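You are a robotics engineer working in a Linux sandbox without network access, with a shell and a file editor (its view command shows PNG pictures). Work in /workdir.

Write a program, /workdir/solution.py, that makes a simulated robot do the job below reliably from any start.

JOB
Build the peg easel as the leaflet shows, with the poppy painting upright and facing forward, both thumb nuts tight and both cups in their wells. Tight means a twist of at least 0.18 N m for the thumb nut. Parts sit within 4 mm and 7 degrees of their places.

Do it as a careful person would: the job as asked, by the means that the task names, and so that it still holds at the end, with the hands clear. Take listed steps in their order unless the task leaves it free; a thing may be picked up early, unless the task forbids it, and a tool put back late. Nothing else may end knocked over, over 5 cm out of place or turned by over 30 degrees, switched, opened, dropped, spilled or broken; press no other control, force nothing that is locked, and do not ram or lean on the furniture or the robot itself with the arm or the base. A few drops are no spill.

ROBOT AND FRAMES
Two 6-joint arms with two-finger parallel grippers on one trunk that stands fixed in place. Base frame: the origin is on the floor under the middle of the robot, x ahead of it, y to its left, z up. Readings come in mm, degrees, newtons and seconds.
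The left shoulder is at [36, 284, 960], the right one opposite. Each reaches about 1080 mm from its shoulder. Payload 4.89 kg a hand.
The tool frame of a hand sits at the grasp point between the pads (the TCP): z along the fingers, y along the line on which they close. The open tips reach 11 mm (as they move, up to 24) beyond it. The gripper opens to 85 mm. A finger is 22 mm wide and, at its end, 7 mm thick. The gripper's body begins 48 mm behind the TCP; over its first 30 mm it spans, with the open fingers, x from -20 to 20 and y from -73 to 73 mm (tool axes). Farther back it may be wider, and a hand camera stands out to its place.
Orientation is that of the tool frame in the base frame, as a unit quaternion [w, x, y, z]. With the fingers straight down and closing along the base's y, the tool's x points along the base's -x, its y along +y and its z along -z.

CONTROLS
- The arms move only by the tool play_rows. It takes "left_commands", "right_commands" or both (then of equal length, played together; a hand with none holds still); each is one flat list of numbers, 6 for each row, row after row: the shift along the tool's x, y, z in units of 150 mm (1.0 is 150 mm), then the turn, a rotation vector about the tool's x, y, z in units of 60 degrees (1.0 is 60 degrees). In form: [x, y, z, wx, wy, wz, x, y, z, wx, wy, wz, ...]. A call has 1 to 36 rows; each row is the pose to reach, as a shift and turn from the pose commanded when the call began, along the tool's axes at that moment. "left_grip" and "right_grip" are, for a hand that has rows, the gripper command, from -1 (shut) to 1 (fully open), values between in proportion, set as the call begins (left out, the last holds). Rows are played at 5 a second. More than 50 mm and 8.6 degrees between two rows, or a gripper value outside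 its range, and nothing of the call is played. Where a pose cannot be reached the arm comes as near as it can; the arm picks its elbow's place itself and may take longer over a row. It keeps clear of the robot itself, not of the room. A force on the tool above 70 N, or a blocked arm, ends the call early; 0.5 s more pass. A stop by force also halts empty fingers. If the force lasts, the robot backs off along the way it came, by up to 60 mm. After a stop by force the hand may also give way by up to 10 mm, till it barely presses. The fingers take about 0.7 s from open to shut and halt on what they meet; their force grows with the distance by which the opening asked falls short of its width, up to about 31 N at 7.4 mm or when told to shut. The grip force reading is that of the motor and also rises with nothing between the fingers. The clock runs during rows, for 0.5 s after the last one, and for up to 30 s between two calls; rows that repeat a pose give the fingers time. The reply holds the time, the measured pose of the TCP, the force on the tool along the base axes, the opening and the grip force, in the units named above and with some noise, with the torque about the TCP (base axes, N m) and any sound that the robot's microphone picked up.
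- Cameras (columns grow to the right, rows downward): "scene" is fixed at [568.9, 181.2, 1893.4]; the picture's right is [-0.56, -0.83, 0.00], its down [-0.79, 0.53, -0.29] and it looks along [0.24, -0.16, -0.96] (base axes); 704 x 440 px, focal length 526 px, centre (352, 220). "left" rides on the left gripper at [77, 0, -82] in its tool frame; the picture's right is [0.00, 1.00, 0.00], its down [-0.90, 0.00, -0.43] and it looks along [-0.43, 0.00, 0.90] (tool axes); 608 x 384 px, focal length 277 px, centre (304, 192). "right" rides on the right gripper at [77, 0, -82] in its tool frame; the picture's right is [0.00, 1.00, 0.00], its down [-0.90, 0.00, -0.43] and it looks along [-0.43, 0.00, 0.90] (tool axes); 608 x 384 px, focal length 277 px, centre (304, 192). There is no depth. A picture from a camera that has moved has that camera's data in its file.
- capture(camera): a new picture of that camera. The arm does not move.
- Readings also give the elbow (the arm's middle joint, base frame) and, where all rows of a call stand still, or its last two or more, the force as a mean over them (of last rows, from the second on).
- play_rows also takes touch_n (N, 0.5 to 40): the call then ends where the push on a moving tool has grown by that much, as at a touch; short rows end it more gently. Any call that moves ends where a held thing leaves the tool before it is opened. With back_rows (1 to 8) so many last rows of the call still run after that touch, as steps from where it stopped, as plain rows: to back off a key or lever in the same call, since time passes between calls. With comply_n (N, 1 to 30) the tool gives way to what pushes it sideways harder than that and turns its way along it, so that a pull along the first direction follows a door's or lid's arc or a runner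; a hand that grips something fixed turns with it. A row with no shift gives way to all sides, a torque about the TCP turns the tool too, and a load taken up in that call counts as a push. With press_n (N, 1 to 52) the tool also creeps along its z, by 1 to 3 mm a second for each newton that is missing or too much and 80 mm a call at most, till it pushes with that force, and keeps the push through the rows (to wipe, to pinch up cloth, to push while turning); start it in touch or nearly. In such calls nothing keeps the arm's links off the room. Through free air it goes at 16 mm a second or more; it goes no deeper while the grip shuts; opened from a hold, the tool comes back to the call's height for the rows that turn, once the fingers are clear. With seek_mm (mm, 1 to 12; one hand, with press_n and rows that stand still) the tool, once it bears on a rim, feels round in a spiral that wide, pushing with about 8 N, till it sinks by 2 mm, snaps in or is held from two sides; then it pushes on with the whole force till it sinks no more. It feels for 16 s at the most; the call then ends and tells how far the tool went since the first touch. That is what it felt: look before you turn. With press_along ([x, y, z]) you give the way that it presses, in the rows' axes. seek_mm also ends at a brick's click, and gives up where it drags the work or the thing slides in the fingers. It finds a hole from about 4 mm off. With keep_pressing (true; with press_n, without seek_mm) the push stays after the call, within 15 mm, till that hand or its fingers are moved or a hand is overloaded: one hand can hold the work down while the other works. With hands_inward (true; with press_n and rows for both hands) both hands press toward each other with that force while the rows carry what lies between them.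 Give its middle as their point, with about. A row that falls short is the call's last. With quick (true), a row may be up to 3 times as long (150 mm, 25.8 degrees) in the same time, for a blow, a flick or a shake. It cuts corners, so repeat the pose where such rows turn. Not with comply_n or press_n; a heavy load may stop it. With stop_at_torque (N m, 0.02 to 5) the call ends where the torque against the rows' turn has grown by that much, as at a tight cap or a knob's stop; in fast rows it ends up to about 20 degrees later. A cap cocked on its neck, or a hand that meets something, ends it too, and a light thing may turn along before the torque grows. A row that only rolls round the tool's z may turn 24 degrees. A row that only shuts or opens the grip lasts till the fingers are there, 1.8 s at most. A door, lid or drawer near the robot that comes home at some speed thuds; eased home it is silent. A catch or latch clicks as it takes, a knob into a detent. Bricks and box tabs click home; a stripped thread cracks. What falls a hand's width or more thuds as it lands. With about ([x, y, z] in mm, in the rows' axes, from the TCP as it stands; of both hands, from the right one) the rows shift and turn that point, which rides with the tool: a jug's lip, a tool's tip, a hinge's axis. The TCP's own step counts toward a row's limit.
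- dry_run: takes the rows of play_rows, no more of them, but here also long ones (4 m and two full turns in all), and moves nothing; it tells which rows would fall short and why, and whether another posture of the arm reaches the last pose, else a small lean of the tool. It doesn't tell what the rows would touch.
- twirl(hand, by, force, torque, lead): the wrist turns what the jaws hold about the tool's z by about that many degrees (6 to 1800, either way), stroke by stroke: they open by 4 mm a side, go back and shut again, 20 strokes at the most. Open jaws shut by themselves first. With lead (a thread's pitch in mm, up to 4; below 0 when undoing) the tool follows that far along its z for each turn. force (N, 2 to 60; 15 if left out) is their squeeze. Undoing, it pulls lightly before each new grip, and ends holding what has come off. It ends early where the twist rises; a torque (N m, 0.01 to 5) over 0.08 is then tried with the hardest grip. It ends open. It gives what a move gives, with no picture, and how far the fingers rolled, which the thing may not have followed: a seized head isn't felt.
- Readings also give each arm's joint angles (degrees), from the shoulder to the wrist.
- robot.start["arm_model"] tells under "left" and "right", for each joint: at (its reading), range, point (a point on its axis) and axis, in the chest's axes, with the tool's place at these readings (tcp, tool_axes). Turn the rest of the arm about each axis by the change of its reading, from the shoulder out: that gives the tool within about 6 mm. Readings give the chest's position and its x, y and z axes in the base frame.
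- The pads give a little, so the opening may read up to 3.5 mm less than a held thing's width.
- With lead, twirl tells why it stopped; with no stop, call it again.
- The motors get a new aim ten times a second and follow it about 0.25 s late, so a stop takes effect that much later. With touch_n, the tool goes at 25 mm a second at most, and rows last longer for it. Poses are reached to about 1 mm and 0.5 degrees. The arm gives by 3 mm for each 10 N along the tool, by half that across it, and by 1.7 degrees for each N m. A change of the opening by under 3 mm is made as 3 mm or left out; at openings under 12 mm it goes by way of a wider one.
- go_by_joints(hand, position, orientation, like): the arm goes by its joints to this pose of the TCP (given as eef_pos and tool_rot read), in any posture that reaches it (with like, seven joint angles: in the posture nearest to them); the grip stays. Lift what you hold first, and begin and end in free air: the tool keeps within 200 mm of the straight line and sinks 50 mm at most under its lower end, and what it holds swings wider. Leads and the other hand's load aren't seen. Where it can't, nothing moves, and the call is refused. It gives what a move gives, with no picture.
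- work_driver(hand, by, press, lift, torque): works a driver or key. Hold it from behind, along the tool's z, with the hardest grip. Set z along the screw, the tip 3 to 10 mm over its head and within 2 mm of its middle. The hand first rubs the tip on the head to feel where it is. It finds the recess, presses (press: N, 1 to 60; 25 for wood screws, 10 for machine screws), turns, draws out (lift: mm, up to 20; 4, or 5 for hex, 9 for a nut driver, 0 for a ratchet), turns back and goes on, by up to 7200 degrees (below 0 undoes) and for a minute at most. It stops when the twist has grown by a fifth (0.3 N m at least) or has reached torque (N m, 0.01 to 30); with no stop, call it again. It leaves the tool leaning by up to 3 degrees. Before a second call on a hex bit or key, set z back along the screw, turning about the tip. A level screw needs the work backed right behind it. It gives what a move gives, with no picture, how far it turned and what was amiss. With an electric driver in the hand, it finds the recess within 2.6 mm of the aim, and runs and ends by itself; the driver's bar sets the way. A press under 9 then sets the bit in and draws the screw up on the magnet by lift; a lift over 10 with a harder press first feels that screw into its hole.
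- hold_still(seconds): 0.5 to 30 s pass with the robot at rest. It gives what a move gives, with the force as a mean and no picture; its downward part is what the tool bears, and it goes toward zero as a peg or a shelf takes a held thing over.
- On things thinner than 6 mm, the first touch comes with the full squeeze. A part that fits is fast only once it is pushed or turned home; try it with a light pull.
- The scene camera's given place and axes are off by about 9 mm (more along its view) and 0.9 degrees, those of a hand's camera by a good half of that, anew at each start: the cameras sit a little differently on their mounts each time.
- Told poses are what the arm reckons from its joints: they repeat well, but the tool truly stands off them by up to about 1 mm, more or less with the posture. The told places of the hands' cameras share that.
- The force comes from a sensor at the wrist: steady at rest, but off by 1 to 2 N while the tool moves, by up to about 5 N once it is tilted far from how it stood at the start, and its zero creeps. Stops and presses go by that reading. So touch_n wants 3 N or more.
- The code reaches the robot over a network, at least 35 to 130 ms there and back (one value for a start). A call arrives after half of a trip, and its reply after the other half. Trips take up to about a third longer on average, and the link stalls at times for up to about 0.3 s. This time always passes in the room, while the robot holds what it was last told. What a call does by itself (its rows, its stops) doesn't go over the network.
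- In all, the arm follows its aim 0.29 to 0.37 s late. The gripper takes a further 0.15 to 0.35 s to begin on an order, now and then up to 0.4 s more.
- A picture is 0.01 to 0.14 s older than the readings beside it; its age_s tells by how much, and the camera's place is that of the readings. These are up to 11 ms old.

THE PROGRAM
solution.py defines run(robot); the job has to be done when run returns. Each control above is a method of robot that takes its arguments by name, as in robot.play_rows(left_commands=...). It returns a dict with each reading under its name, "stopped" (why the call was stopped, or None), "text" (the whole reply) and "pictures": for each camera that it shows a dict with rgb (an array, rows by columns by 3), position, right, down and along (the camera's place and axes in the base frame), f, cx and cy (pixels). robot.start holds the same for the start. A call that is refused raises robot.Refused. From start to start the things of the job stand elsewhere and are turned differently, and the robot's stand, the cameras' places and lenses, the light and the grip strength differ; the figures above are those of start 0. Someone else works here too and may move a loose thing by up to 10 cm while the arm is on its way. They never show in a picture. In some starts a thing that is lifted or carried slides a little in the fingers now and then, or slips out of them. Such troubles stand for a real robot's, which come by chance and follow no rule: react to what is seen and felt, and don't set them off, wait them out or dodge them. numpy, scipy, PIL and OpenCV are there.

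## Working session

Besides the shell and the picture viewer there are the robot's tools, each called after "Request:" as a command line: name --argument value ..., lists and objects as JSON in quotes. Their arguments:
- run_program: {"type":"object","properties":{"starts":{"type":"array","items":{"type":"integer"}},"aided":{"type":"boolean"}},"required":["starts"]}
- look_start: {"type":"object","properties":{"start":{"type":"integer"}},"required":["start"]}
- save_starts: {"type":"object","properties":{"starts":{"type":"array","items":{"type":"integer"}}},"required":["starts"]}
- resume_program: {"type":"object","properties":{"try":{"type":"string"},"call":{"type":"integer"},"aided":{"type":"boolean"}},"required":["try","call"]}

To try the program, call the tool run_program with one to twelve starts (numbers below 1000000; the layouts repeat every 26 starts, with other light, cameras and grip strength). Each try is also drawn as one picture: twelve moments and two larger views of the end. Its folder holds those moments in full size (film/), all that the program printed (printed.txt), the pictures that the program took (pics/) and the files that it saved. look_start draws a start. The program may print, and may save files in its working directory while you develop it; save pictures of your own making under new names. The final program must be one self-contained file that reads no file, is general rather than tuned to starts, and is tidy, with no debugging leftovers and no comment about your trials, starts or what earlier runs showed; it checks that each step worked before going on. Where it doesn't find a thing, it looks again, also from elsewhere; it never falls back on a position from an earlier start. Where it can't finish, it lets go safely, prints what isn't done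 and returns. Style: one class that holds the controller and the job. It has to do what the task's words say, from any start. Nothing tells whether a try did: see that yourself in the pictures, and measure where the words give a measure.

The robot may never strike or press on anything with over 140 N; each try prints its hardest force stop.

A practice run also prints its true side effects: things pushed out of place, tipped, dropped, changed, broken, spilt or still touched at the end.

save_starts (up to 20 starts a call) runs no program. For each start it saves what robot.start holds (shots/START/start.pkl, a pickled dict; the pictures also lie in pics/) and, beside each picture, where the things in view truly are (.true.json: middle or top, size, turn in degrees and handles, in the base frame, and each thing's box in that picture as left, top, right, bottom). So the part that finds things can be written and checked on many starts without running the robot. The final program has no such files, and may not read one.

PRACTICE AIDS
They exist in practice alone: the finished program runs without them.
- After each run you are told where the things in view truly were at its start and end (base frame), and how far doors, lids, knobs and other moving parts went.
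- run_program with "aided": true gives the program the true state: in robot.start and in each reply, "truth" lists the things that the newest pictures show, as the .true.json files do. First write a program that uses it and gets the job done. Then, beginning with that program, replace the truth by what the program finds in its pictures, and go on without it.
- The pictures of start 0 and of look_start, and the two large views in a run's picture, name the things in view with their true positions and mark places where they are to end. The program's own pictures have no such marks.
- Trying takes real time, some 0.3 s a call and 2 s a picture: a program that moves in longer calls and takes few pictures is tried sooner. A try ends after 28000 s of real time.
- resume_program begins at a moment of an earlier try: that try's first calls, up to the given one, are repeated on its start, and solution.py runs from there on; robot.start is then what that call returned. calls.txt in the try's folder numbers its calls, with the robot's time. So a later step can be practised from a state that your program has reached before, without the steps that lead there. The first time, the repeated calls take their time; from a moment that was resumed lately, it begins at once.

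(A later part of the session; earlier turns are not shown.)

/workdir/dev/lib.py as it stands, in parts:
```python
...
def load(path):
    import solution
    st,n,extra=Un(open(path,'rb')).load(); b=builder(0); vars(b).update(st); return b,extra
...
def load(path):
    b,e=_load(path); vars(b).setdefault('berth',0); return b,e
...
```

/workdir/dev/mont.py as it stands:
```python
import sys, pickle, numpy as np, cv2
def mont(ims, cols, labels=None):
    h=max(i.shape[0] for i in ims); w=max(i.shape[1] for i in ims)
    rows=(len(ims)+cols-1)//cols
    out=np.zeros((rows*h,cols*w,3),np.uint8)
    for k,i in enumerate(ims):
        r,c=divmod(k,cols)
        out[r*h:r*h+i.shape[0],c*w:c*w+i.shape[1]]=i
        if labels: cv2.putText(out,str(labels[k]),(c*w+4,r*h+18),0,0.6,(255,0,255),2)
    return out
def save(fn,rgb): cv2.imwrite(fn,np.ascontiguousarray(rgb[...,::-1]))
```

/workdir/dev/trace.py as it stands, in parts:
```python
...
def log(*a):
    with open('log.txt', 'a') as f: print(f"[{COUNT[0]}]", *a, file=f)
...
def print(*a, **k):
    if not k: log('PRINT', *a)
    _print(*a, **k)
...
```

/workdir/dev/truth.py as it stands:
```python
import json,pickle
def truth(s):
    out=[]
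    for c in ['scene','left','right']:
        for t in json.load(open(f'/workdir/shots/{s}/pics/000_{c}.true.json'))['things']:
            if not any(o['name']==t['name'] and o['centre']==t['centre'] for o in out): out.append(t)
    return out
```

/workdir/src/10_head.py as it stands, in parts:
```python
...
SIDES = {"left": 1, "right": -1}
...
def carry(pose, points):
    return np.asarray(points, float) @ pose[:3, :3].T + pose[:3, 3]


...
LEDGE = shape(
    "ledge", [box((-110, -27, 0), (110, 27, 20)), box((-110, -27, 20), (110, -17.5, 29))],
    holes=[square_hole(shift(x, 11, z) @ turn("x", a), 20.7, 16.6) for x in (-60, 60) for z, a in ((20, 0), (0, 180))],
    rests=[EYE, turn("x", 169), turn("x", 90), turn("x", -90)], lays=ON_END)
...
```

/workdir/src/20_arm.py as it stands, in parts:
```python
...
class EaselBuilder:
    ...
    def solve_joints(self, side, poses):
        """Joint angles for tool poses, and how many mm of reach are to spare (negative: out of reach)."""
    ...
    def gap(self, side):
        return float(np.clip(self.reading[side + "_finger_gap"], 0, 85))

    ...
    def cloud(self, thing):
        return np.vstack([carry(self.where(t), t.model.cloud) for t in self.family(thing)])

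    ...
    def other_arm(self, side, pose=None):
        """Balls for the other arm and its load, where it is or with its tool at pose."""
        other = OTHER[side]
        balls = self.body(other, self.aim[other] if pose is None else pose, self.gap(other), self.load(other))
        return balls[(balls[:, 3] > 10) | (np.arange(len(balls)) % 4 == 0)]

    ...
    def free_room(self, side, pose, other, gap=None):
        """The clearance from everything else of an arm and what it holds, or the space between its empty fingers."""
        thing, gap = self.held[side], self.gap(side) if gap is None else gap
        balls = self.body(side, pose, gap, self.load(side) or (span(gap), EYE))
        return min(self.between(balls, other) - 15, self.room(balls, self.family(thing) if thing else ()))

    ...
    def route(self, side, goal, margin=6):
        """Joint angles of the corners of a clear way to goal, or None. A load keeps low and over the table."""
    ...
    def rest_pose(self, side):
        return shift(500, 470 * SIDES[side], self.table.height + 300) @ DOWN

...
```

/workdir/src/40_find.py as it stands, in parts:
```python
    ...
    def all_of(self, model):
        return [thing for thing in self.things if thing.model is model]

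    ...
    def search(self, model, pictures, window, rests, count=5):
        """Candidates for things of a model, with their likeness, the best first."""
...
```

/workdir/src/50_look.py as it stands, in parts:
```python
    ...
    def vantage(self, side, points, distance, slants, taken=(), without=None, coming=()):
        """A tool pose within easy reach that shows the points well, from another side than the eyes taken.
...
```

```bash
cd /workdir; grep -n "" runs/061_start1001/log.txt | sed -n '506,$p' | grep -vE "back t|stroke t|stop_at_torque.*gap [0-9.]+ +$|fit base|grip" | cut -c1-260 | awk 'NR<=120'; grep -E "twirl" runs/061_start1001/log.txt | sed 's/.*gap/gap/' | cut -c1-200
```

```text
506:[730]      pegs 1535.2 [[59.8, -3.0, 55.7]]
509:[730] EXAMINED nut like 0.85 height 6.9 miss [1.2] lean 0.9 not home
510:[730]     TRUE thumb nut [705.0, 22.0, 1017.0] 94.0 12 on mast [-60.9   1.1 263.6]
511:[730]     TRUE thumb nut [686.0, 140.0, 1023.0] -34.0 12 on mast [ 58.6   1.3 269.7]
513:[740]      pegs 1565.3 [[59.1, -3.5, 55.9]]
514:[741]      pegs 1565.3 [[59.1, -3.5, 55.9]]
517:[743]     r  {'touch_n': 6} pos [762.4 -14.1 839.3] F [ 1.2 -0.4 -2.3] T [0.35 0.06 0.14] gap 68.5  
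519:[747]     l  {'touch_n': 6} pos [ 680.3  139.9 1045.6] F [-0.7  2.6 -1.3] T [-0.32 -0.09 -0.08] gap 34.4  
541:[762]     l twirl {'hand': 'left', 'by': 360, 'force': 15, 'torque': 0.27, 'lead': 0.0} pos [ 683.6  138.9 1039.5] F [-0.1  2.2 -1.2] T [-0.27 -0.03 -0.07] gap 38.7 the twist at the wrist rose to the torque asked for {'fingers rolled': 250.0, 'strokes': 5}
542:[763]     l twirl {'hand': 'left', 'by': 360, 'force': 15, 'torque': 0.27, 'lead': 0.0} pos [ 684.   140.3 1039.6] F [-0.4  2.5 -1.6] T [-0.31 -0.08 -0.08] gap 38.7 the twist at the wrist rose to the torque asked for {'fingers rolled': 337.0, 'strokes': 5}
543:[764]     l twirl {'hand': 'left', 'by': 360, 'force': 15, 'torque': 0.27, 'lead': 0.0} pos [ 683.3  140.7 1038.6] F [-0.1  2.  -1.1] T [-0.24 -0.02 -0.06] gap 38.7 the twist at the wrist rose to the torque asked for {'fingers rolled': 238.0, 'strokes': 4}
544:[765]     l twirl {'hand': 'left', 'by': 360, 'force': 15, 'torque': 0.27, 'lead': 0.0} pos [ 684.2  141.3 1038.7] F [-0.4  2.3 -0.9] T [-0.28 -0.05 -0.08] gap 38.7 the twist at the wrist rose to the torque asked for {'fingers rolled': 178.0, 'strokes': 4}
545:[769]   tightened False t 1791.3
546:[772]      pegs 1795.1 [[59.1, -6.8, 55.5]]
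547:[775]      pegs 1801.2 [[59.1, -6.8, 55.5]]
550:[775] EXAMINED nut like 0.88 height -0.0 miss [0.6] lean 1.4 not home
551:[775]     TRUE thumb nut [705.0, 23.0, 1017.0] 94.0 12 on mast [-60.5   2.  263.1]
552:[775]     TRUE thumb nut [687.0, 141.0, 1017.0] -43.0 12 on mast [ 58.8   2.  262.9]
554:[781]      pegs 1816.7 [[57.7, -6.8, 55.6]]
555:[782]      pegs 1816.7 [[57.7, -6.8, 55.6]]
558:[784]     r  {'touch_n': 6} pos [761.2 -12.8 837.8] F [ 0.2 -0.5 -1.8] T [0.27 0.03 0.06] gap 68.5  
560:[788]     l  {'touch_n': 6} pos [ 684.1  140.3 1039.8] F [-0.6  2.1 -1. ] T [-0.25 -0.07 -0.06] gap 33.9  
564:[791]     l twirl {'hand': 'left', 'by': 360, 'force': 15, 'torque': 0.27, 'lead': 0.0} pos [ 684.   140.8 1039.6] F [-1.2  1.9 -1.2] T [-0.22 -0.19 -0.06] gap 38.4  {'fingers rolled': 360.0, 'strokes': 4}
565:[792]     l twirl {'hand': 'left', 'by': 360, 'force': 15, 'torque': 0.27, 'lead': 0.0} pos [ 683.6  140.7 1039.2] F [-0.9  2.4 -0.8] T [-0.28 -0.13 -0.08] gap 38.7 the twist at the wrist rose to the torque asked for {'fingers rolled': 208.0, 'strokes': 4}
566:[793]     l twirl {'hand': 'left', 'by': 360, 'force': 15, 'torque': 0.27, 'lead': 0.0} pos [ 683.4  140.8 1038.3] F [-0.7  2.6 -0.7] T [-0.32 -0.08 -0.08] gap 38.7 the twist at the wrist rose to the torque asked for {'fingers rolled': 176.0, 'strokes': 5}
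567:[794]     l twirl {'hand': 'left', 'by': 360, 'force': 15, 'torque': 0.27, 'lead': 0.0} pos [ 683.9  141.2 1037.9] F [-0.7  1.7 -0.4] T [-0.2  -0.07 -0.05] gap 38.7  {'fingers rolled': 360.0, 'strokes': 5}
568:[798]   tightened False t 1980.3
569:[801]      pegs 1984.2 [[58.6, -10.1, 54.9]]
570:[804]      pegs 1989.8 [[58.6, -10.1, 54.9]]
573:[804] EXAMINED nut like 0.86 height -0.1 miss [0.6] lean 0.2 not home
574:[804]     TRUE thumb nut [705.0, 24.0, 1017.0] 94.0 12 on mast [-59.9   1.4 263. ]
575:[804]     TRUE thumb nut [687.0, 142.0, 1017.0] -46.0 12 on mast [ 59.5   2.3 263.1]
577:[810]      pegs 2003.8 [[58.5, -9.2, 55.2]]
578:[811]      pegs 2003.8 [[58.5, -9.2, 55.2]]
581:[813]     r  {'touch_n': 6} pos [762.4 -13.9 839.1] F [ 0.6 -0.3 -1.7] T [0.22 0.01 0.09] gap 68.5  
583:[817]     l  {'touch_n': 6} pos [ 684.5  141.  1039.4] F [-0.8  2.3 -1.2] T [-0.27 -0.11 -0.06] gap 34.4  
587:[820]     l twirl {'hand': 'left', 'by': 360, 'force': 15, 'torque': 0.27, 'lead': 0.0} pos [ 684.6  142.  1038.6] F [-0.4  2.3 -0.7] T [-0.29 -0.05 -0.07] gap 39.2 the twist at the wrist rose to the torque asked for {'fingers rolled': 312.0, 'strokes': 6}
588:[821]     l twirl {'hand': 'left', 'by': 360, 'force': 15, 'torque': 0.27, 'lead': 0.0} pos [ 684.7  141.7 1038.1] F [-1.2  2.2 -0.2] T [-0.27 -0.15 -0.08] gap 39.7 the twist at the wrist rose to the torque asked for {'fingers rolled': 292.0, 'strokes': 7}
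589:[822]     l twirl {'hand': 'left', 'by': 360, 'force': 15, 'torque': 0.27, 'lead': 0.0} pos [ 684.4  142.4 1037.2] F [-1.   2.1 -1.1] T [-0.27 -0.15 -0.06] gap 38.7 the twist at the wrist rose to the torque asked for {'fingers rolled': 217.0, 'strokes': 6}
590:[823]     l twirl {'hand': 'left', 'by': 360, 'force': 15, 'torque': 0.27, 'lead': 0.0} pos [ 684.8  142.7 1037.2] F [-0.9  2.1 -1.2] T [-0.25 -0.14 -0.06] gap 38.7 the twist at the wrist rose to the torque asked for {'fingers rolled': 311.0, 'strokes': 5}
591:[827]   tightened False t 2229.5
592:[830]      pegs 2234.4 [[57.6, -22.1, 51.2]]
593:[832]      pegs 2238.9 [[57.6, -22.1, 51.2]]
596:[832] EXAMINED nut like 0.86 height -0.3 miss [0.9] lean 2.9 not home
597:[832]     TRUE thumb nut [706.0, 24.0, 1017.0] 95.0 12 on mast [-60.8   0.9 262.9]
598:[832]     TRUE thumb nut [688.0, 142.0, 1017.0] -48.0 12 on mast [ 58.5   1.1 262.9]
600:[839]      pegs 2255.4 [[56.6, -21.0, 51.4]]
601:[840]      pegs 2255.4 [[56.6, -21.0, 51.4]]
604:[842]     r  {'touch_n': 6} pos [762.5 -11.3 839.3] F [ 1.2 -0.5 -2. ] T [0.27 0.07 0.16] gap 68.5  
606:[846]     l  {'touch_n': 6} pos [ 683.2  142.8 1038.7] F [-0.4  2.4 -0.9] T [-0.28 -0.04 -0.05] gap 33.6  
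610:[849]     l twirl {'hand': 'left', 'by': 360, 'force': 15, 'torque': 0.27, 'lead': 0.0} pos [ 683.9  142.1 1038.4] F [-0.5  2.5 -0.4] T [-0.3  -0.07 -0.08] gap 38.7 the twist at the wrist rose to the torque asked for {'fingers rolled': 34.0, 'strokes': 2}
611:[853]   tightened True t 2292.2
612:[856]      pegs 2296.2 [[57.4, -21.4, 51.1]]
613:[858]      pegs 2300.6 [[57.4, -21.4, 51.1]]
616:[858] EXAMINED nut like 0.85 height 0.4 miss [0.9] lean 2.9 HOME
617:[858]     TRUE thumb nut [706.0, 25.0, 1017.0] 95.0 12 on mast [-59.7   1.1 263.2]
618:[858]     TRUE thumb nut [688.0, 143.0, 1017.0] -48.0 12 on mast [ 59.6   1.5 263.2]
619:[863]      pegs 2314.7 [[57.7, -21.0, 51.7]]
620:[866]      pegs 2320.3 [[57.7, -21.0, 51.7], [-60.2, -4.9, 55.3]]
623:[871]      pegs 2334.0 [[56.6, -20.5, 52.0], [-61.2, -3.8, 55.7]]
624:[874]      pegs 2341.0 [[56.6, -20.5, 52.0], [-61.2, -3.8, 55.7]]
627:[874] EXAMINED peg GONE
628:[874]     TRUE easel peg [754.0, 151.0, 815.0] 92.0 94 on mast [ 56.5 -20.5  51.9]
629:[874]     TRUE easel peg [755.0, 32.0, 815.0] 100.0 82 on mast [-61.3  -3.8  55.6]
630:[880]      pegs 2359.0 [[56.5, -20.5, 51.9], [-61.3, -3.8, 55.6]]
631:[883]      pegs 2364.7 [[56.5, -20.5, 51.9], [-61.3, -3.8, 55.6]]
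634:[883] EXAMINED peg like 0.62 height 1.7 miss [0.9] lean 3.3 HOME
635:[883]     TRUE easel peg [754.0, 151.0, 815.0] 92.0 94 on mast [ 57.9 -22.8  51.8]
636:[883]     TRUE easel peg [755.0, 32.0, 815.0] 100.0 82 on mast [-59.8  -6.1  55.3]
637:[883] PULL
638:[883] SETBACK in choose_hands : the hands cannot reach the peg and the ledge at once
639:[883] PRINT Setback: the hands cannot reach the peg and the ledge at once.
640:[889]      pegs 2383.4 [[57.9, -22.8, 51.8], [-59.8, -6.1, 55.3]]
641:[893]      pegs 2392.6 [[57.9, -22.8, 51.8], [-59.8, -6.1, 55.3]]
642:[893] inspect left base [760.43  94.11 769.57] yaw 98.6 tilt 0.1 like 0.95 2
643:[896]      pegs 2399.2 [[57.2, -20.9, 51.9], [-60.6, -4.4, 55.4]]
644:[898]      pegs 2402.0 [[57.2, -20.9, 51.9], [-60.6, -4.4, 55.4]]
647:[898] EXAMINED peg like 0.65 height 1.9 miss [2.] lean 4.4 HOME
648:[898]     TRUE easel peg [754.0, 151.0, 815.0] 92.0 94 on mast [ 57.9 -22.7  51.7]
649:[898]     TRUE easel peg [755.0, 32.0, 815.0] 100.0 82 on mast [-59.9  -6.   55.2]
650:[898] PULL
652:[909]      pegs 2432.8 [[57.9, -22.7, 51.7], [-59.9, -6.0, 55.2]]
653:[910]      pegs 2432.8 [[57.9, -22.7, 51.7], [-59.9, -6.0, 55.2]]
656:[913]     r  {'touch_n': 6} pos [764.  -19.1 838.5] F [ 1.1 -1.  -2. ] T [0.3  0.04 0.16] gap 68.5  
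658:[917]     l  {'touch_n': 6} pos [714.3  26.  810.9] F [ 0.1  3.5 -0.8] T [-0.09  0.   -0.49] gap 13.1  
659:[918]     l  {'touch_n': 3} pos [715.8  26.4 811. ] F [-0.4  3.  -0.8] T [-0.08  0.03 -0.44] gap 13.1 stopped in row 6 (left hand): TOUCH 
661:[920]     l  {'touch_n': 4} pos [714.3  26.3 811. ] F [ 0.3  3.6 -0.4] T [-0.08  0.01 -0.5 ] gap 5.6 stopped in row 6 (left hand): TOUCH 
662:[929]      pegs 2468.3 [[57.4, -21.2, 51.6], [-61.2, -3.4, 55.5]]
663:[931]      pegs 2471.6 [[57.4, -21.2, 51.6], [-61.2, -3.4, 55.5]]
666:[931] EXAMINED peg like 0.64 height 1.2 miss [1.] lean 2.6 HOME
667:[931]     TRUE easel peg [754.0, 151.0, 815.0] 93.0 94 on mast [ 57.7 -22.8  51.4]
668:[931]     TRUE easel peg [754.0, 31.0, 815.0] 100.0 82 on mast [-61.   -5.   55.3]
669:[931] === install cup t 2471.6 real 3821
670:[937]      pegs 2488.9 [[57.7, -22.8, 51.4], [-61.0, -5.0, 55.3]]
671:[939]      pegs 2493.2 [[57.7, -22.8, 51.4], [-61.0, -5.0, 55.3]]
672:[941]      pegs 2497.2 [[57.7, -22.8, 51.4], [-61.0, -5.0, 55.3]]
673:[941] inspect left cup [650.12 430.98 758.4 ] yaw 0.5 tilt 13.4 like 0.87 3
674:[941] grasp left cup cost 5.1 open 48 tip [-1.39  0.   15.39] z [-0.17  0.   -0.98] x [-0.98  0.    0.17] 
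675:[945]      pegs 2505.6 [[57.7, -22.8, 51.4], [-61.0, -5.0, 55.3]]
676:[945]   last look cup [0.83 0.83 0.81 0.84] points 30
677:[947]     l  {'touch_n': 6} pos [647.6 431.  780.6] F [-0.7  2.3 -0.4] T [-0.3  -0.09  0.  ] gap 48.3  
679:[950]      pegs 2512.7 [[57.7, -22.8, 51.4], [-61.0, -5.0, 55.3]]
681:[952]      pegs 2517.9 [[57.7, -22.8, 51.4], [-61.0, -5.0, 55.3]]
683:[954]      pegs 2520.5 [[57.7, -22.8, 51.4], [-61.0, -5.0, 55.3]]
684:[955]      pegs 2520.5 [[57.7, -22.8, 51.4], [-61.0, -5.0, 55.3]]
686:[960]      pegs 2530.5 [[56.8, -20.7, 51.9], [-61.8, -2.8, 55.7]]
687:[961]      pegs 2530.5 [[56.8, -20.7, 51.9], [-61.8, -2.8, 55.7]]
689:[961]   aligned [-0.37 -0.1   0.69 -0.41  0.54 -0.02]
690:[963]     l  {'touch_n': 4} pos [847.3  62.1 797.4] F [-1.2  1.7  0.6] T [-0.27 -0.16  0.08] gap 34.4 stopped in row 11 (left hand): TOUCH 
691:[963]   entered True 0.0
692:[967]      pegs 2544.2 [[57.0, -20.8, 52.3]]
693:[970]      pegs 2550.9 [[57.0, -20.8, 52.3], [-61.6, -2.8, 56.1]]
696:[970] EXAMINED cup like 0.86 height 0.5 miss [0.4] lean 0.8 HOME
697:[970]     TRUE dipper cup [843.0, 61.0, 775.0] 62.0 0 on mast [-44.2 -86.7  -3.6]
698:[970]     TRUE dipper cup [661.0, -168.0, 761.0] -178.0 0 on mast [-242.8  126.4   27. ]
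699:[970] === install cup t 2550.9 real 3890
700:[976]      pegs 2565.6 [[58.3, -22.3, 51.0], [-60.3, -4.4, 54.7]]
701:[980]      pegs 2576.0 [[58.3, -22.3, 51.0], [-60.3, -4.4, 54.7]]
702:[983]      pegs 2581.4 [[58.3, -22.3, 51.0], [-60.3, -4.4, 54.7]]
703:[983] inspect left cup [ 661.77 -167.04  761.5 ] yaw 0.0 tilt 0.8 like 0.85 3
gap 38.7 the twist at the wrist rose to the torque asked for {'fingers rolled': 54.0, 'strokes': 2}
gap 38.7 the twist at the wrist rose to the torque asked for {'fingers rolled': 55.0, 'strokes': 2}
gap 38.7 the twist at the wrist rose to the torque asked for {'fingers rolled': 52.0, 'strokes': 2}
gap 38.7 the twist at the wrist rose to the torque asked for {'fingers rolled': 55.0, 'strokes': 2}
gap 38.7 the twist at the wrist rose to the torque asked for {'fingers rolled': 38.0, 'strokes': 2}
gap 38.7 the twist at the wrist rose to the torque asked for {'fingers rolled': 250.0, 'strokes': 5}
gap 38.7 the twist at the wrist rose to the torque asked for {'fingers rolled': 337.0, 'strokes': 5}
gap 38.7 the twist at the wrist rose to the torque asked for {'fingers rolled': 238.0, 'strokes': 4}
gap 38.7 the twist at the wrist rose to the torque asked for {'fingers rolled': 178.0, 'strokes': 4}
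gap 38.4  {'fingers rolled': 360.0, 'strokes': 4}
gap 38.7 the twist at the wrist rose to the torque asked for {'fingers rolled': 208.0, 'strokes': 4}
gap 38.7 the twist at the wrist rose to the torque asked for {'fingers rolled': 176.0, 'strokes': 5}
gap 38.7  {'fingers rolled': 360.0, 'strokes': 5}
gap 39.2 the twist at the wrist rose to the torque asked for {'fingers rolled': 312.0, 'strokes': 6}
gap 39.7 the twist at the wrist rose to the torque asked for {'fingers rolled': 292.0, 'strokes': 7}
gap 38.7 the twist at the wrist rose to the torque asked for {'fingers rolled': 217.0, 'strokes': 6}
gap 38.7 the twist at the wrist rose to the torque asked for {'fingers rolled': 311.0, 'strokes': 5}
gap 38.7 the twist at the wrist rose to the torque asked for {'fingers rolled': 34.0, 'strokes': 2}
```

```bash
cd /workdir; sed -n '/=== move base/,/SETBACK BUG/p' runs/061_start2002/log.txt | tail -32 | cut -c1-230; cat src/70_hand.py
```

```text
[303] inspect right base [806.6  -37.91 769.53] yaw -90.3 tilt 0.1 like 0.95 2
[305] grasp right base cost 6.5 open 62 tip [  5.  -78.5  15.5] z [ 0.5   0.   -0.87] x [-0.87  0.   -0.5 ] 
[310]      pegs 616.5 [[59.9, -4.3, 55.6], [-59.1, -3.9, 55.4]]
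[310]   last look base [0.96 0.96 0.93] points 328
[312]     r  {'touch_n': 6} pos [728.6 -32.1 774.4] F [0.8 0.4 0.1] T [ 0.    0.08 -0.03] gap 62.4  
[313]     r  {'right_grip': -1.0} pos [728.6 -31.9 774.3] F [-0.9  0.7  0.2] T [ 0.06 -0.25  0.04] gap 48.0  
[318]     r  {'touch_n': 4} pos [878.  -16.3 775. ] F [-0.4 -0.3 -3.3] T [-0.05 -0.12  0.04] gap 48.0 stopped in row 5 (right hand): TOUCH 
[324]      pegs 643.2 [[60.1, -4.2, 55.6], [-60.0, -3.5, 56.7]]
[329]      pegs 653.7 [[60.1, -4.2, 55.6], [-60.0, -3.5, 56.7]]
[329] inspect right base [799.31  -6.15 769.36] yaw 87.3 tilt 0.1 like 0.96 2
[329] review
[332]      pegs 660.3 [[59.6, -4.9, 55.5], [-60.6, -4.8, 56.6]]
[337]      pegs 673.1 [[59.6, -4.9, 55.5], [-60.6, -4.8, 56.6]]
[337]   fit base [-0.04 -1.13 -0.33 -0.07 -0.05 -0.05] part  like [0.84 0.92] tops [ 0.3 -0.2 -0.1] [ 0.2 -0.3  0. ]
[337] reviewed [True, True, True, True, False, False, False, False, False, False, False, False]
[340]      pegs 679.9 [[59.7, -3.9, 56.0], [-60.5, -4.0, 57.2]]
[342]      pegs 684.5 [[59.7, -3.9, 56.0], [-60.5, -4.0, 57.2]]
[342]   fit base [ 0.3  -0.34  0.48 -0.17  0.05  0.06] part  like [0.88 0.76] tops [-1.3 -0.9  0.2] [-1.3 -0.5  0.5]
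[342]   fit base [-0.08 -0.03 -0.05 -0.    0.    0.01] part [-0.57  0.8   0.86 -0.04 -3.23 -0.01] like [0.89 0.75 0.69 0.54] tops [-1.2 -0.8  0.2] [-1.2 -0.5  0.5]
[342] EXAMINED peg like 0.68 height 0.8 miss [0.7] lean 3.2 HOME
[342]     TRUE easel peg [788.0, 54.0, 815.0] 96.0 81 on mast [59.4 -3.7 55.7]
[342]     TRUE easel peg [782.0, -66.0, 816.0] 152.0 81 on mast [-60.8  -3.7  56.8]
[346]      pegs 691.7 [[59.4, -3.7, 55.7], [-60.8, -3.7, 56.8]]
[353]      pegs 716.4 [[59.4, -3.7, 55.7], [-60.8, -3.7, 56.8]]
[353]   fit base [-0.42  1.42  0.02  0.19  0.08 -0.13] part  like [0.95 0.93] tops [-1.1 -0.  -0. ] [ 0.1  0.1 -0. ]
[353]   fit base [ 0.05 -0.01 -0.02  0.   -0.   -0.  ] part [-0.1  -0.15  0.39 -1.89 -2.25 -0.09] like [0.94 0.92 0.68 0.81] tops [-1.2 -0.  -0. ] [ 0.1  0.1 -0. ]
[353] EXAMINED peg like 0.78 height 0.5 miss [1.3] lean 2.7 HOME
[353]     TRUE easel peg [788.0, 54.0, 815.0] 96.0 81 on mast [59.6 -4.8 55.5]
[353]     TRUE easel peg [782.0, -66.0, 816.0] 152.0 81 on mast [-60.5  -4.9  56.4]
[353] === install ledge t 716.4 real 966
[353] FIND AGAIN ledge [ 860.99 -202.06  760.41] yaw -1.4 tilt 0.3
[353] SETBACK BUG in find_again : Traceback (most recent call last):

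    # ------------------------------------------------------------ taking and setting down

    def still_holds(self, side):
        thing = self.held[side]
        return bool(thing) and max(thing.width - 6, 1) < self.gap(side) < thing.width + 4

    def check_hold(self, side):
        if not self.still_holds(side):
            raise Setback(f"the {self.held[side].model.name} has left the fingers")

    def shows_depth(self, thing, pictures):
        """Whether the pictures tell how far a held thing is from its hand's camera; a cup mirrors too much for that."""
        return len(pictures) > 1 and thing.model is not CUP

    def grip_freedom(self, thing, pictures):
        free = self.shows_depth(thing, pictures) or not thing.model.round
        return self.freedom(thing, [3, 0.4, 2 if free else 0.15, 0.7, 5 if free else 1.5, 0.7], SIGHT)

    def fit_grip(self, side, pictures):
        """Fits how a thing sits in the fingers; the hand's own picture is the first."""
        thing = self.held[side]
        start, tries, deep = thing.grip, [], self.shows_depth(thing, pictures)
        trials = [(depth, 0) for depth in (0, 3, -3, 6, -6)] if deep else [(0, 0), (0, 8)]
        for attempt in range(len(trials) + 12):
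            if attempt < len(trials):
                slide, slack = shift(z=trials[attempt][0]), trials[attempt][1]
            elif max(tries)[0] < thing.model.enough:
                slide = twist(self.random.normal(size=6) * [4, 0, 3 * deep, 0, 8, 0])
            else:
                break
            thing.grip = SIGHT @ slide @ inverse(SIGHT) @ start
            self.fit(pictures, [self.grip_freedom(thing, pictures)], (5, 3, 2, 1.5), slack)
            tries.append((self.likeness(pictures, thing), attempt, thing.grip))
        likeness, _, thing.grip = max(tries)
        thing.pose = self.aim[side] @ thing.grip
        return likeness

    def measure_grip(self, side):
        self.check_hold(side)
        return self.fit_grip(side, [self.capture(side)])

    def grasp(self, thing, plan, pictures):
        """Closes the fingers on a loose thing, after a last look that it is still there."""
        side, grasp = plan.side, plan.grasp
        thing.pose = plan.pose
        if self.arm_room(side, [plan.pose @ grasp.pose]) < 90:
            self.park_other(side)
        self.travel(side, plan.pose @ grasp.pose @ shift(z=-60), gap=plan.opening)
        pictures = [self.capture(side)] + pictures
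        self.settle(pictures, thing, drifts=self.drifts(pictures))
        if self.likeness(pictures[:1], thing) < (0.85 - 0.1 * self.doubt) * thing.model.enough:
            raise Setback(f"the {thing.model.name} is no longer where it was")
        tool = self.where(thing) @ grasp.pose
        self.line(side, tool @ shift(z=-26))
        self.line(side, tool, step=5, touch_n=6)
        if apart(self.tool(side), tool)[0] > 3:
            self.line(side, tool @ shift(z=-60))
            raise Setback(f"the fingers met something on their way to the {thing.model.name}")
        self.set_gap(side, 0)
        thing.grip, thing.width, self.held[side] = inverse(grasp.pose), grasp.width, thing
        if not self.still_holds(side):
            self.draw_back(side, plan.opening)
            raise Setback(f"the fingers missed the {thing.model.name}")
        thing.pose, thing.seat = self.aim[side] @ thing.grip, None

    def take(self, thing, plan, pictures):
        self.grasp(thing, plan, pictures)
        self.line(plan.side, shift(z=40) @ self.aim[plan.side], step=12)
        self.measure_grip(plan.side)

    def draw_back(self, side, opening):
        """Opens the fingers and draws them back."""
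        self.held[side] = None
        if self.gap(side) < opening - 3:
            self.play(side, [self.aim[side]] * 5, min(opening, 85))
        if apart(self.tool(side), self.aim[side])[0] > 1.5:
            self.aim[side] = self.tool(side)
        for back in (50, 30):
            if self.solve_joints(side, self.aim[side] @ shift(z=-back))[1] > 0:
                self.line(side, self.aim[side] @ shift(z=-back), step=12)
                break

    def set_down(self, side, place):
        """Lowers what a hand holds onto place till it touches, and lets go."""
        thing = self.held[side]
        self.line(side, shift(z=6) @ place @ inverse(thing.grip), step=12)
        self.line(side, shift(z=-3) @ place @ inverse(thing.grip), step=2, touch_n=4)
        self.draw_back(side, thing.width + 12)
        thing.pose = place

    def move_base(self, goal):
        """Lifts the base a little and carries it to goal, in two goes if it is far; tells whether there was a way."""
        base = self.base
        for _ in range(6):
            pictures = self.inspect(base, self.free_hand(base))
            distance, turned = apart(base.pose, goal)
            if distance < 10 and turned < 4:
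                return True
            if self.room_among(self.base_at(goal), self.family(base)) < 2:
                return False
            stops = [goal] + [goal @ turn("z", yaw) for yaw in (90, -90, 180) if distance > 15]
            plan = next(filter(None, map(self.choose_carry, stops)), None)
            if plan is None:
                return False
            self.park_other(plan.side)
            self.grasp(base, plan, pictures)
            self.line(plan.side, plan.way[0] @ plan.grasp.pose, step=8)
            if self.play(plan.side, [pose @ plan.grasp.pose for pose in plan.way[1:-1]]):
                raise Setback("the base was stopped on its way")
            self.set_down(plan.side, plan.way[-1])
        raise Setback("the base does not stay at its place")

    def make_room(self):
        """Lays the loose thing elsewhere that is nearest to the base or to its site."""
        balls = np.vstack([self.base_at(self.base.pose), self.base_at(self.site)])
        thing = min((t for t in self.loose() if t is not self.base),
                    key=lambda t: self.room_among(balls, [other for other in self.things if other is not t], 500))
        pictures = self.inspect(thing, self.free_hand(thing))
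        plan = self.choose(thing, thing.pose, {side: [0] * len(thing.model.grasps) for side in SIDES})
        if plan is None:
            return self.drag(thing)
        self.take(thing, plan, pictures)
        self.put_away(plan.side)

    def lay_down(self, side, place):
        thing = self.held[side]
        self.travel(side, shift(z=40) @ place @ inverse(thing.grip))
        self.measure_grip(side)
        self.set_down(side, place)

    def put_away(self, side):
        """Lays what a hand holds at a free place: as it lies best, or else as it hangs."""
        thing = self.held[side]
        model = thing.model
        for rest in (model.rests[0], resting(DOWN @ thing.grip, model.cloud, model.middle)):
            places = self.free_places(thing, rest, thing.pose[1, 3])[:100]
            for place, twin in product(places, model.twins[::3] if model.round else model.twins):
                tool = place @ twin @ inverse(thing.grip)
                path = [tool, tool @ shift(z=-50), shift(z=40) @ tool]
                if tool[2, 2] < -0.5 and self.strain(side, path, thing.width + 12, [thing]) < np.inf:
                    return self.lay_down(side, place @ twin)
        raise Setback(f"there is no place to lay the {model.name}")

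    def drag(self, thing):
        """Draws a thing that no grasp can take to where there is more room."""
        plan = self.choose_drag(thing)
        if plan is None:
            raise Setback(f"no grasp can take the {thing.model.name}")
        side, tool = plan.side, plan.tool
        self.park_other(side)
        self.travel(side, tool @ shift(z=-50), gap=plan.gap)
        self.line(side, shift(z=10) @ tool)
        if self.line(side, shift(z=-5) @ tool, step=2, touch_n=3):
            shares = np.linspace(0, 1, int(length(plan.move) / 3))
            rows = [shift(*share * plan.move) @ self.aim[side] for share in shares]
            self.play(side, rows, press_n=4, press_along=(-tool[2, :3]).tolist())
            thing.pose = shift(*plan.move) @ thing.pose
        self.line(side, shift(z=10) @ self.aim[side], step=5)
        self.line(side, self.aim[side] @ shift(z=-40))

    def fetch(self, task):
        """Takes a part for task in a grasp that can mount it, laying it down anew first if need be; gives the hand."""
        for _ in range(6):
            things = [t for t in self.loose() if t.model is task.model]
            costs = self.seat_costs(things[0], task)
            plans = [self.choose(t, t.pose, costs) for t in things]
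            thing, plan = min(zip(things, plans), key=lambda pair: pair[1].cost if pair[1] else np.inf)
            pictures = self.inspect(thing, plan.side if plan else self.free_hand(thing))
            costs = self.seat_costs(thing, task)
            plan = self.choose(thing, thing.pose, costs)
            if plan:
                self.take(thing, plan, pictures)
                return plan.side
            plan = self.choose_detour(thing, costs)
            if plan:
                self.take(thing, plan, pictures)
                self.lay_down(plan.side, plan.place)
            else:
                self.drag(thing)
        raise Setback(f"the {task.model.name} cannot be brought into a fit grasp")
```

```bash
cd /workdir; cat > tmp/tw.py <<'E'
import re,glob,sys
for d in sorted(glob.glob('runs/0[3-6]*_start*')):
    try: L=open(d+'/log.txt').read().split('\n')
    except: continue
    out=[];cur='';n=0
    for l in L:
        if 'stop_at_torque' in l:
            n+=1
        if ' twirl ' in l:
            m=re.search(r"'fingers rolled': ([\d.]+)",l)
            if m:
                if n: cur+=f'[{n}]'; n=0
                cur+=(' T' if 'twist' in l else ' -')+m.group(1).split('.')[0]
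        if 'tightened' in l: out.append(cur); cur='';n=0
    if out: print(d[5:],' | '.join(out))
E
python3 tmp/tw.py | tail -62
```

```text
035_start35 [7] T0 | [7] T0
035_start36 [7] T1 | [7] T0
035_start37 [7] T17 | [7] T8
035_start38 [7] T1 | [7] T0
035_start39 [7] T23 | [7] T18
035_start41 [7] T9 | [7] T1
035_start42 [7] T27 | [7] T1
035_start43 [7] T1 | [7] T9
035_start44 [7] T1 | [7] T0
035_start45 [7] T28 | [7] T0
035_start46 [7] T7 | [7] T0
036_start47 [7] T19 | [7] T9
036_start48 [7] T55 T56 T56 T56 | [1] T47 T43 T42 | [7] T0
036_start49 [7] T0 | [7] T0
036_start50 [7] T45 T56 T55 T56 | [1] T34 | [7] T18
036_start51 [7] T1 | [7] T1
036_start53 [7] T0 | [7] T8
036_start54 [7] T0 | [7] T18
036_start57 [7] T0 | [7] T0
036_start58 [7] T9 | [7] T1
036_start60 [7] T9 | [7] T1
036_start66 [7] T8 | [7] T8
040_start52 [7] T7 | [7] T0
041_start55 [7] T1 | [7] T28
041_start56 [7] T8 | [7] T0
041_start59 [7] T8 | [7] T8
041_start60 [7] T9 | [7] T0
041_start61 [7] T1 | [7] T9
041_start62 [7] T1 | [7] T1
041_start63 [7] T13 | [7] T0
041_start67 [7] T1 | [7] T1
041_start71 [7] T12 | [7] T7
041_start76 [7] T1 | [7] T8
048_start59 [7] T8
053_start47 [7] T1 | [7] T1
054_start55 [7] T1 | [7] T0
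054_start59 [7] T0 | [7] T8
054_start64 [7] T8 | [7] T0
054_start65 [7] T1 | [7] T8
054_start68 [7] T1 | [7] T0
054_start69 [7] T8 | [7] T27
054_start70 [7] T7 | [7] T17
054_start72 [7] T1 | [7] T0
054_start74 [7] T9 | [7] T9
054_start75 [7] T0 | [7] T26
061_start1001 [7] T54 T55 T52 T55 | [1] T38 | [7] T250 T337 T238 T178 | [1] -360 T208 T176 -360 | [1] T312 T292 T217 T311 | [1] T34
061_start1027 [7] T7 | [7] T7
061_start2001 [7] T1 | [7] T9
061_start2003 [7] T1 | [7] T9
061_start2004 [7] T8 | [7] T0
061_start2005 [7] T1 | [7] T0
061_start2006 [7] T28 | [7] T0
061_start2007 [7] T19 | [7] T19
061_start2008 [7] T18 | [7] T18
061_start2009 [7] T0 | [7] T0
061_start2010 [7] T18 | [7] T0
```

```bash
cd /workdir; cat dev/lib.py | head -50; ls runs/061_start2002 | grep pkl; sed -n 78,112p src/80_job.py; cat src/60_plan.py
```

```text
import pickle,sys,types,time,glob; sys.path.insert(0,'/workdir'); sys.path.insert(0,'/workdir/dev')
open('/workdir/tmp/all.py','w').write(''.join(open(f).read() for f in sorted(glob.glob('/workdir/src/*.py'))))
exec(compile(''.join(open(f).read() for f in sorted(glob.glob('/workdir/src/*.py'))),'/workdir/tmp/all.py','exec'),globals())
from mont import mont,save
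from truth import truth
np.set_printoptions(precision=2,suppress=True,linewidth=170)
def builder(s): return EaselBuilder(types.SimpleNamespace(start=pickle.load(open(f'/workdir/shots/{s%26}/start.pkl','rb'))))
def draw(b,p,things,scale=2):
    o=cv2.resize(p.rgb,None,fx=scale,fy=scale,interpolation=cv2.INTER_CUBIC)
    for t in things:
        m=b.match(p,t,2.5)
        if m:
            for u,n,f,w in zip(m.pixels,m.normals,m.offsets,m.weights):
                cv2.circle(o,tuple(np.int32((u-n*f+.5)*scale)),1,(0,0,255) if abs(f)<1 and w>.3 else (255,0,0),-1)
    return o
def yaw_of(T): return np.degrees(np.arctan2(T[1,0],T[0,0]))
NAMES={'base':'easel base','upright':'easel upright','ledge':'canvas ledge','holder':'top canvas holder','rail':'head rail','painting':'poppy field painting','peg':'easel peg','nut':'thumb nut','cup':'dipper cup'}
MODELS={m.name:m for m in (BASE,UPRIGHT,LEDGE,HOLDER,RAIL,PAINTING,PEG,NUT,CUP,BLOCK,BOARD,RACK)}
def err(s,t):
    c=carry(t.pose,t.model.middle); T=[q for q in truth(s%26) if q['name']==NAMES.get(t.model.name) or (t.model is BOARD and 'board' in q['name'])]
    if not T: return f'{c}'
    q=min(T,key=lambda q:length(c-q['centre']))
    return f"{c-q['centre']} yaw {yaw_of(t.pose):.1f}/{q['yaw']} tilt {angle(t.pose[:3,2],UP):.0f}/{q['tilt']}"
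def crop(b,p,t,size=200,dots=True,centre=None,radius=None):
    pose=b.pose_in(p,t); c=carry(pose,t.model.middle) if centre is None else centre
    u,d=project(p,b.lens(p),c); r=(radius or t.model.radius*1.35)*p.f/max(d,1); k=size/(2*r)
    if d<30 or not(0<u[0]<608 and 0<u[1]<384): return None
    M=np.array([[k,0,size/2-k*u[0]],[0,k,size/2-k*u[1]]]); o=cv2.warpAffine(p.rgb,M,(size,size),flags=cv2.INTER_CUBIC)
    m=b.match(p,t,2.5) if dots else None
    if m:
        for q,n,f,w in zip(m.pixels,m.normals,m.offsets,m.weights):
            cv2.circle(o,tuple(np.int32(np.round(M@np.r_[q-n*f,1]))),1,(0,0,255) if abs(f)<1 and w>.3 else (255,0,255),-1)
    return o
def world(s):
    b=builder(s); b.mount,T=pickle.load(open(f'/workdir/tmp/w{s}.pkl','rb')); b.things=[b.new_thing(MODELS[n],p) for n,p in T]; b.base=b.things[0]; return b
class Un(pickle.Unpickler):
    def persistent_load(self, n): return MODELS[n]
def load(path):
    import solution
    st,n,extra=Un(open(path,'rb')).load(); b=builder(0); vars(b).update(st); return b,extra
def why(b,side,poses,gap,without=()):
    j,sp=b.solve_joints(side,poses); best=(99,)
    if sp.min()<3: return f'reach {sp.round()} {j[np.argmin(sp)].round()}'
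    for k,pose in enumerate(poses):
        balls=b.body(side,pose,gap); balls[:,3]+=4*(balls[:,3]>12)
        h=(balls[:,2]-740-balls[:,3])*6; i=np.argmin(h)
        if h[i]<best[0]: best=(round(h[i],1),'table',k,carry(inverse(pose),balls[i,:3]).round(),balls[i,3])
        for t in b.things:
            if any(t is w for w in without): continue
            for place,half,r in t.model.solids:
c0029_move.pkl
c0029_stock.pkl
c0051_install.pkl
c0104_install.pkl
c0166_install.pkl
c0235_install.pkl
c0299_move.pkl
c0353_install.pkl
c0353_recover.pkl
c0365_recover.pkl
c0376_recover.pkl
c0390_recover.pkl
c0401_recover.pkl
c0412_recover.pkl
c0425_recover.pkl
            if not self.held[side]:
                self.park(side)
        self.inspect(self.base, self.free_hand(self.base))
        while self.lost:
            self.find_again(self.lost[-1])
            self.lost.pop()

    def review(self):
        """Looks the easel over, and takes up again the tasks whose parts are no longer in place."""
        tasks = [task for task in self.tasks if task.done and task.model is not PEG]
        if not tasks:
            return
        points = self.cloud(self.base)[::6]
        pictures = [picture for side in SIDES for picture in self.look_at(side, points, 340, 1, (35, 50))]
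        self.find_easel(pictures)
        for task in tasks:
            thing = task.part
            shown = max((self.in_sight(picture, self.cloud(thing), thing).mean() for picture in pictures), default=0)
            if shown > 0.5 and self.likeness(pictures, thing) < 0.6 * thing.model.enough:
                task.done = bool(self.examine(task)) and self.is_home(task)

    def doubt_pegs(self):
        for task in self.tasks:
            task.checks = 4 * (task.model is PEG and task.done)

    def secure_pegs(self):
        """Sets the pegs home again where carrying the base or turning a nut has worked them out."""
        covered = self.all_of(LEDGE)[0].seat is not None
        for task in self.tasks:
            while task.checks:
                task.checks -= 1
                pictures = self.examine(task)
                height = self.offsets(task, self.where(task.part))[0]
                task.crept = height > 3.5
                if not pictures or not task.checks or not 1.5 < height < (6 if covered else task.entry):

    # ------------------------------------------------------------ choosing grasps

    def strain(self, side, poses, gap, without=(), brush=0.0):
        """The cost of the tool passing through poses: low with room and reach to spare, infinite without.

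        After setbacks the costs are shaken, so that another way gets its turn.
        """
        joints, spare = self.solve_joints(side, poses)
        if spare.min() < 3 or np.abs(np.diff(joints, axis=0)).max() > 60:
            return np.inf
        least = 40.0
        for pose in poses:
            balls = self.body(side, pose, gap)
            balls[:, 3] += 4 * (balls[:, 3] > 12)
            least = min(least, self.room(balls, without, ground=6) + brush)
            if least < 1.2:
                return np.inf
        roll, shake = np.abs(joints[:, 5]).max(), self.doubt * self.random.random()
        return 8 / least + 20 / (spare.min() + 5) + roll / 400 + max(roll - 155, 0) / 8 + shake

    def pick_options(self, side, thing, pose):
        """For each grasp that can take the thing at pose: its cost, the thing's pose as a twin, and the opening."""
        options, family = {}, self.family(thing)
        if thing.model.round and abs(pose[2, 2]) < 0.99:
            pose = frame(pose[:3, 3], pose[:3, 2], np.cross(UP, pose[:3, 2]))
        for index, grasp in enumerate(thing.model.grasps):
            tools = [(pose @ twin, pose @ twin @ grasp.pose) for twin in thing.model.twins]
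            tools = [pair for pair in tools if pair[1][2, 2] < -0.5 and abs(pair[1][2, 1]) < 0.8]
            for place, tool in tools:
                path = [tool, tool @ shift(z=-20), tool @ shift(z=-60), shift(z=40) @ tool]
                for margin, brush, extra in ((14, 0, 0), (7, 0, 1), (6, 2.5, 6)):
                    cost = extra + 2 * (1 + tool[2, 2]) + 2 * abs(tool[2, 1]) + grasp.cost
                    if cost < options.get(index, [np.inf])[0]:
                        cost += self.strain(side, path, grasp.width + margin, family[:1], brush)
                        if cost < options.get(index, [np.inf])[0]:
                            options[index] = (cost, place, grasp.width + margin)
        return options

    def seat_of(self, task, twin, height=0.0):
        """A part's pose on the base, height mm short of its seat, as the uprights that take it really stand."""
        pose = shift(*-height * task.way) @ task.seat @ twin
        hosts = [t for t in self.all_of(UPRIGHT) if t.seat is not None and np.sign(t.seat[0, 3]) in task.hosts]
        if not hosts:
            return pose
        top = UPRIGHT.cloud[UPRIGHT.cloud[:, 2] > 170]
        meant, real = (np.vstack([carry(getattr(t, key), top) for t in hosts]) for key in ("meant", "seat"))
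        rotation = Rotation.align_vectors(real - real.mean(0), meant - meant.mean(0))[0]
        return shift(*real.mean(0)) @ spin(rotation.as_rotvec(degrees=True)) @ shift(*-meant.mean(0)) @ pose

    def approach(self, task, twin, grip, height):
        """The tool pose that holds a part height mm short of its seat."""
        return self.base.pose @ self.seat_of(task, twin, height) @ inverse(grip)

    def stop_short(self, task, grip, width):
        """How far from its seat a part comes to a stop: a nut at its thread, a peg where the fingertips would touch."""
        if task.model is not PEG:
            return THREAD_LENGTH * (task.model is NUT)
        corners = carry(inverse(grip), [[x, 0, tip(width)] for x in (-11, 11)])
        return max(0.0, 2 - corners[:, 2].min())

    def seat_option(self, side, thing, task, grip, width, brush=0.0):
        """The cost of mounting a part that is held with this grip, and the twin of its seat that is easiest."""
        short = self.stop_short(task, grip, width)
        heights = np.linspace(short * (task.model is PEG), task.entry + 25, 3 + int(task.entry / 40))
        best = (np.inf, None)
        if short > 13 or task.model is NUT and angle(grip[:3, 2], -UP) > 8:
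            return best
        for twin in task.model.twins:
            path = [self.approach(task, twin, grip, height) for height in heights]
            if path[0][2, 2] < 0.1:
                cost = self.strain(side, [path[0] @ shift(z=-45)] + path, width + 10, [thing], brush)
                best = min(best, (cost, twin), key=lambda option: option[0])
        return best

    def seat_costs(self, thing, task):
        return {side: [self.seat_option(side, thing, task, inverse(grasp.pose), grasp.width)[0]
                       for grasp in thing.model.grasps] for side in SIDES}

    def choose(self, thing, pose, follow_costs):
        """The cheapest way to take a thing at pose, given what each grasp costs afterwards; None if there is none."""
        plans = [Record(cost=cost + follow_costs[side][index], side=side, grasp=thing.model.grasps[index], pose=place,
                        opening=opening)
                 for side in SIDES if min(follow_costs[side]) < np.inf
                 for index, (cost, place, opening) in self.pick_options(side, thing, pose).items()]
        return min((plan for plan in plans if plan.cost < np.inf), key=lambda plan: plan.cost, default=None)

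    def free_places(self, thing, rest, toward):
        """Poses in which a thing would rest clear of everything else; roomy ones with y near toward come first."""
        model, places, boards = thing.model, [], self.all_of(BOARD)
        window = (self.table.near + 50, -495), (self.table.near + 300, 500)
        for (x, y), yaw in product(np.dstack(self.grid(window, 45)).reshape(-1, 2),
                                   range(0, 360, 360 if model.round and abs(rest[2, 2]) > 0.99 else 45)):
            pose = shift(x, y, self.table.height) @ turn("z", yaw) @ rest
            points = carry(pose, model.cloud[::2])
            over = np.min([(np.abs(carry(inverse(b.pose), points)[:, :2]) - [150, 130]).max(1) for b in boards], 0)
            if points[:, 0].min() > self.table.near + 25 and (over.min() > 6 or over.max() < -12):
                lift = BOARD_THICKNESS * (over.max() < 0)
                room = min(self.room_among(dots(points + lift * UP), [thing] + boards, 40),
                           distances(points, self.site, FOOTPRINT).min())
                if room > 12:
                    remote = abs(x - self.table.near - 110) + 0.6 * abs(y - toward)
                    places.append((remote / 10 - room, len(places), shift(z=lift) @ pose))
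        return [place[2] for place in sorted(places)]

    def choose_detour(self, thing, seat_costs):
        """The cheapest way to take a thing and lay it anew that leads on to a grasp that can mount it, or None."""
        def options(pose):
            return {(side, k): option for side in SIDES for k, option in self.pick_options(side, thing, pose).items()}

        now, places = options(thing.pose), {}
        later = {(side, k): cost for side in SIDES for k, cost in enumerate(seat_costs[side])}
        stops = [options(place) for rest in thing.model.lays for toward in (thing.pose[1, 3], 0) if now
                 for place in self.free_places(thing, rest, toward)[:24]]
        for stop in 3 * stops:
            onward = min((cost + later[key] for key, (cost, _, _) in stop.items()), default=np.inf) + 5
            for key, (cost, place, _) in stop.items():
                if cost + onward < later[key]:
                    later[key], places[key] = cost + onward, place
        plans = [Record(cost=cost + later[side, k], side=side, grasp=thing.model.grasps[k], pose=pose, opening=opening,
                        place=places[side, k])
                 for (side, k), (cost, pose, opening) in now.items() if (side, k) in places]
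        return min(plans, key=lambda plan: plan.cost, default=None)

    def choose_drag(self, thing):
        """A way to draw a hemmed-in thing out with the fingertips on its top; None if there is none."""
        model, boards = thing.model, self.all_of(BOARD)
        place, half, is_rod = model.solids[0]
        points, bulk = carry(thing.pose, model.cloud) + 3 * UP, carry(thing.pose, place[:3, 3])
        top = bulk + 99 * UP * crossing(bulk[None], bulk + 99 * UP, thing.pose @ place, half, is_rod)[1]
        least, moves = min(self.room_among(dots(points), [thing]), 2) - 0.5, []
        for move in np.vstack([ring(distance, 16)[0] for distance in (20, 35, 55)]):
            way = np.vstack([points + share * move for share in (0.25, 0.5, 0.75, 1)])
            if self.room_among(dots(way), [thing]) > least and (bulk + move)[0] > self.table.near + 40:
                room = self.room_among(dots(points + move), [thing] + boards, 60)
                moves.append((length(move) / 8 - room - 3 * self.doubt * self.random.random(), len(moves), move))
        plans, gap = [], 22 * (model is CUP and thing.pose[2, 2] > 0.6)
        for _, _, move in sorted(moves)[:10]:
            is_free = any(self.pick_options(side, thing, shift(*move) @ thing.pose) for side in SIDES)
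            for side, yaw, tilt in product(SIDES, range(0, 360, 30), (0, 25, -25)):
                tool = shift(*top + 0.2 * abs(tilt) * UP) @ turn("z", yaw) @ turn("y", 180 + tilt) @ shift(z=-tip(gap))
                path = [tool @ shift(z=-50), tool, shift(*move) @ tool, shift(*move) @ tool @ shift(z=-50)]
                cost = self.strain(side, path, gap, [thing]) + abs(tilt) / 10 + 10 * (not is_free)
                plans.append(Record(cost=cost, side=side, tool=tool, move=move, gap=gap))
            if min(plan.cost for plan in plans) < 10:
                break
        return min((plan for plan in plans if plan.cost < np.inf), key=lambda plan: plan.cost, default=None)

    def base_at(self, pose):
        """Points of the base, and of what is built on it, if it stood at pose."""
        return dots(carry(pose @ inverse(self.base.pose), self.cloud(self.base)))

    def choose_carry(self, goal):
        """A hand, a grasp and a low way by which the base gets to goal; None if there is none."""
        base, plans = self.base, []
        family = self.family(base)
        rotation = untwist(inverse(base.pose) @ goal)[5]
        ways = []
        for yaw in (rotation, rotation - 360 * np.sign(rotation))[:1 + (abs(rotation) > 150)]:
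            for lift, early in product((14, 28, 48), (1, 0.5, 2)):
                steps = np.linspace(0, 1, 6 + int(abs(yaw) / 8))
                way = [shift(*(goal - base.pose)[:3, 3] * t ** early + lift * UP) @ base.pose @ turn("z", yaw * t)
                       for t in steps]
                if min(self.room(self.base_at(pose), family) for pose in way) > 6:
                    ways += [way + [goal]] * int(self.room_among(self.base_at(goal), family) > 1)
                    break
        for side, way in product(SIDES, ways):
            for index, (cost, _, opening) in self.pick_options(side, base, base.pose).items():
                grasp = BASE.grasps[index]
                path = [pose @ grasp.pose for pose in way] + [goal @ grasp.pose @ shift(z=-60)]
                start, base.pose = base.pose, goal
                cost += self.strain(side, path[-3:], opening, family[:1])
                base.pose = start
                cost += self.strain(side, path, opening, family)
                plans.append(Record(cost=cost, side=side, grasp=grasp, pose=base.pose, opening=opening, way=way))
        return min((plan for plan in plans if plan.cost < np.inf), key=lambda plan: plan.cost, default=None)
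```

```bash
cd /workdir; export OMP_NUM_THREADS=1 OPENBLAS_NUM_THREADS=1; ls shots/0; cat > tmp/v1.py <<'E'
exec(open('/workdir/dev/lib.py').read())
b,_=load('runs/061_start2002/c0353_install.pkl')
for s in SIDES:
    print(s,b.aim[s][:3,3],b.aim[s][:3,2],b.solve_joints(s,b.aim[s]),b.gap(s),'room',b.free_room(s,b.aim[s],b.other_arm(s)), 'park',[b.route(s,b.rest_pose(s),m) is not None for m in (20,6)])
th=b.all_of(LEDGE)[0]
for s in SIDES:
    t0=time.time(); print(s,b.vantage(s,carry(th.pose,LEDGE.cloud[::3]),165+.7*LEDGE.radius,(20,35),[],th),time.time()-t0)
print([(s,p[:3,3].round()) for s,p in b.trail[-6:]])
E
python3 tmp/v1.py; sed -n 352,368p runs/061_start2002/calls.txt
```

```text
pics
start.pkl
left [ 500.  470. 1040.] [-0. -0. -1.] (array([-24.13,  -7.74, 112.38, 104.64,  90.  , -24.13]), array(358.54)) 85.0 room 281.57020333351056 park [True, True]
right [781.71 -33.81 916.88] [-0.08 -0.41 -0.91] (array([ 24.56,  65.72,  20.24,  71.17, 109.94, 127.27]), array(9.69)) 85.0 room 16.656800463611773 park [False, False]
left [[   0.59   -0.24    0.77  723.16]
 [   0.09   -0.93   -0.36 -149.58]
 [   0.8     0.29   -0.53  842.95]
 [   0.      0.      0.      1.  ]] 0.7612032890319824
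right None 1.820171594619751
[('right', array([ 720.,  -87., 1067.])), ('right', array([ 738., -105., 1037.])), ('left', array([731., 134., 863.])), ('right', array([ 758., -131.,  898.])), ('right', array([ 797.,  -79., 1068.])), ('right', array([ 720.,  -68., 1117.]))]
352 716.4 s play_rows
353 716.5 s capture
354 744.1 s play_rows
355 748.3 s play_rows
356 749.4 s play_rows
357 750.4 s play_rows
358 754.6 s play_rows
359 757.9 s play_rows
360 757.9 s capture
361 761.3 s play_rows
362 763.8 s play_rows
363 765.7 s play_rows
364 768.0 s play_rows
365 768.2 s capture
366 771.3 s play_rows
367 775.4 s play_rows
368 779.1 s play_rows
```

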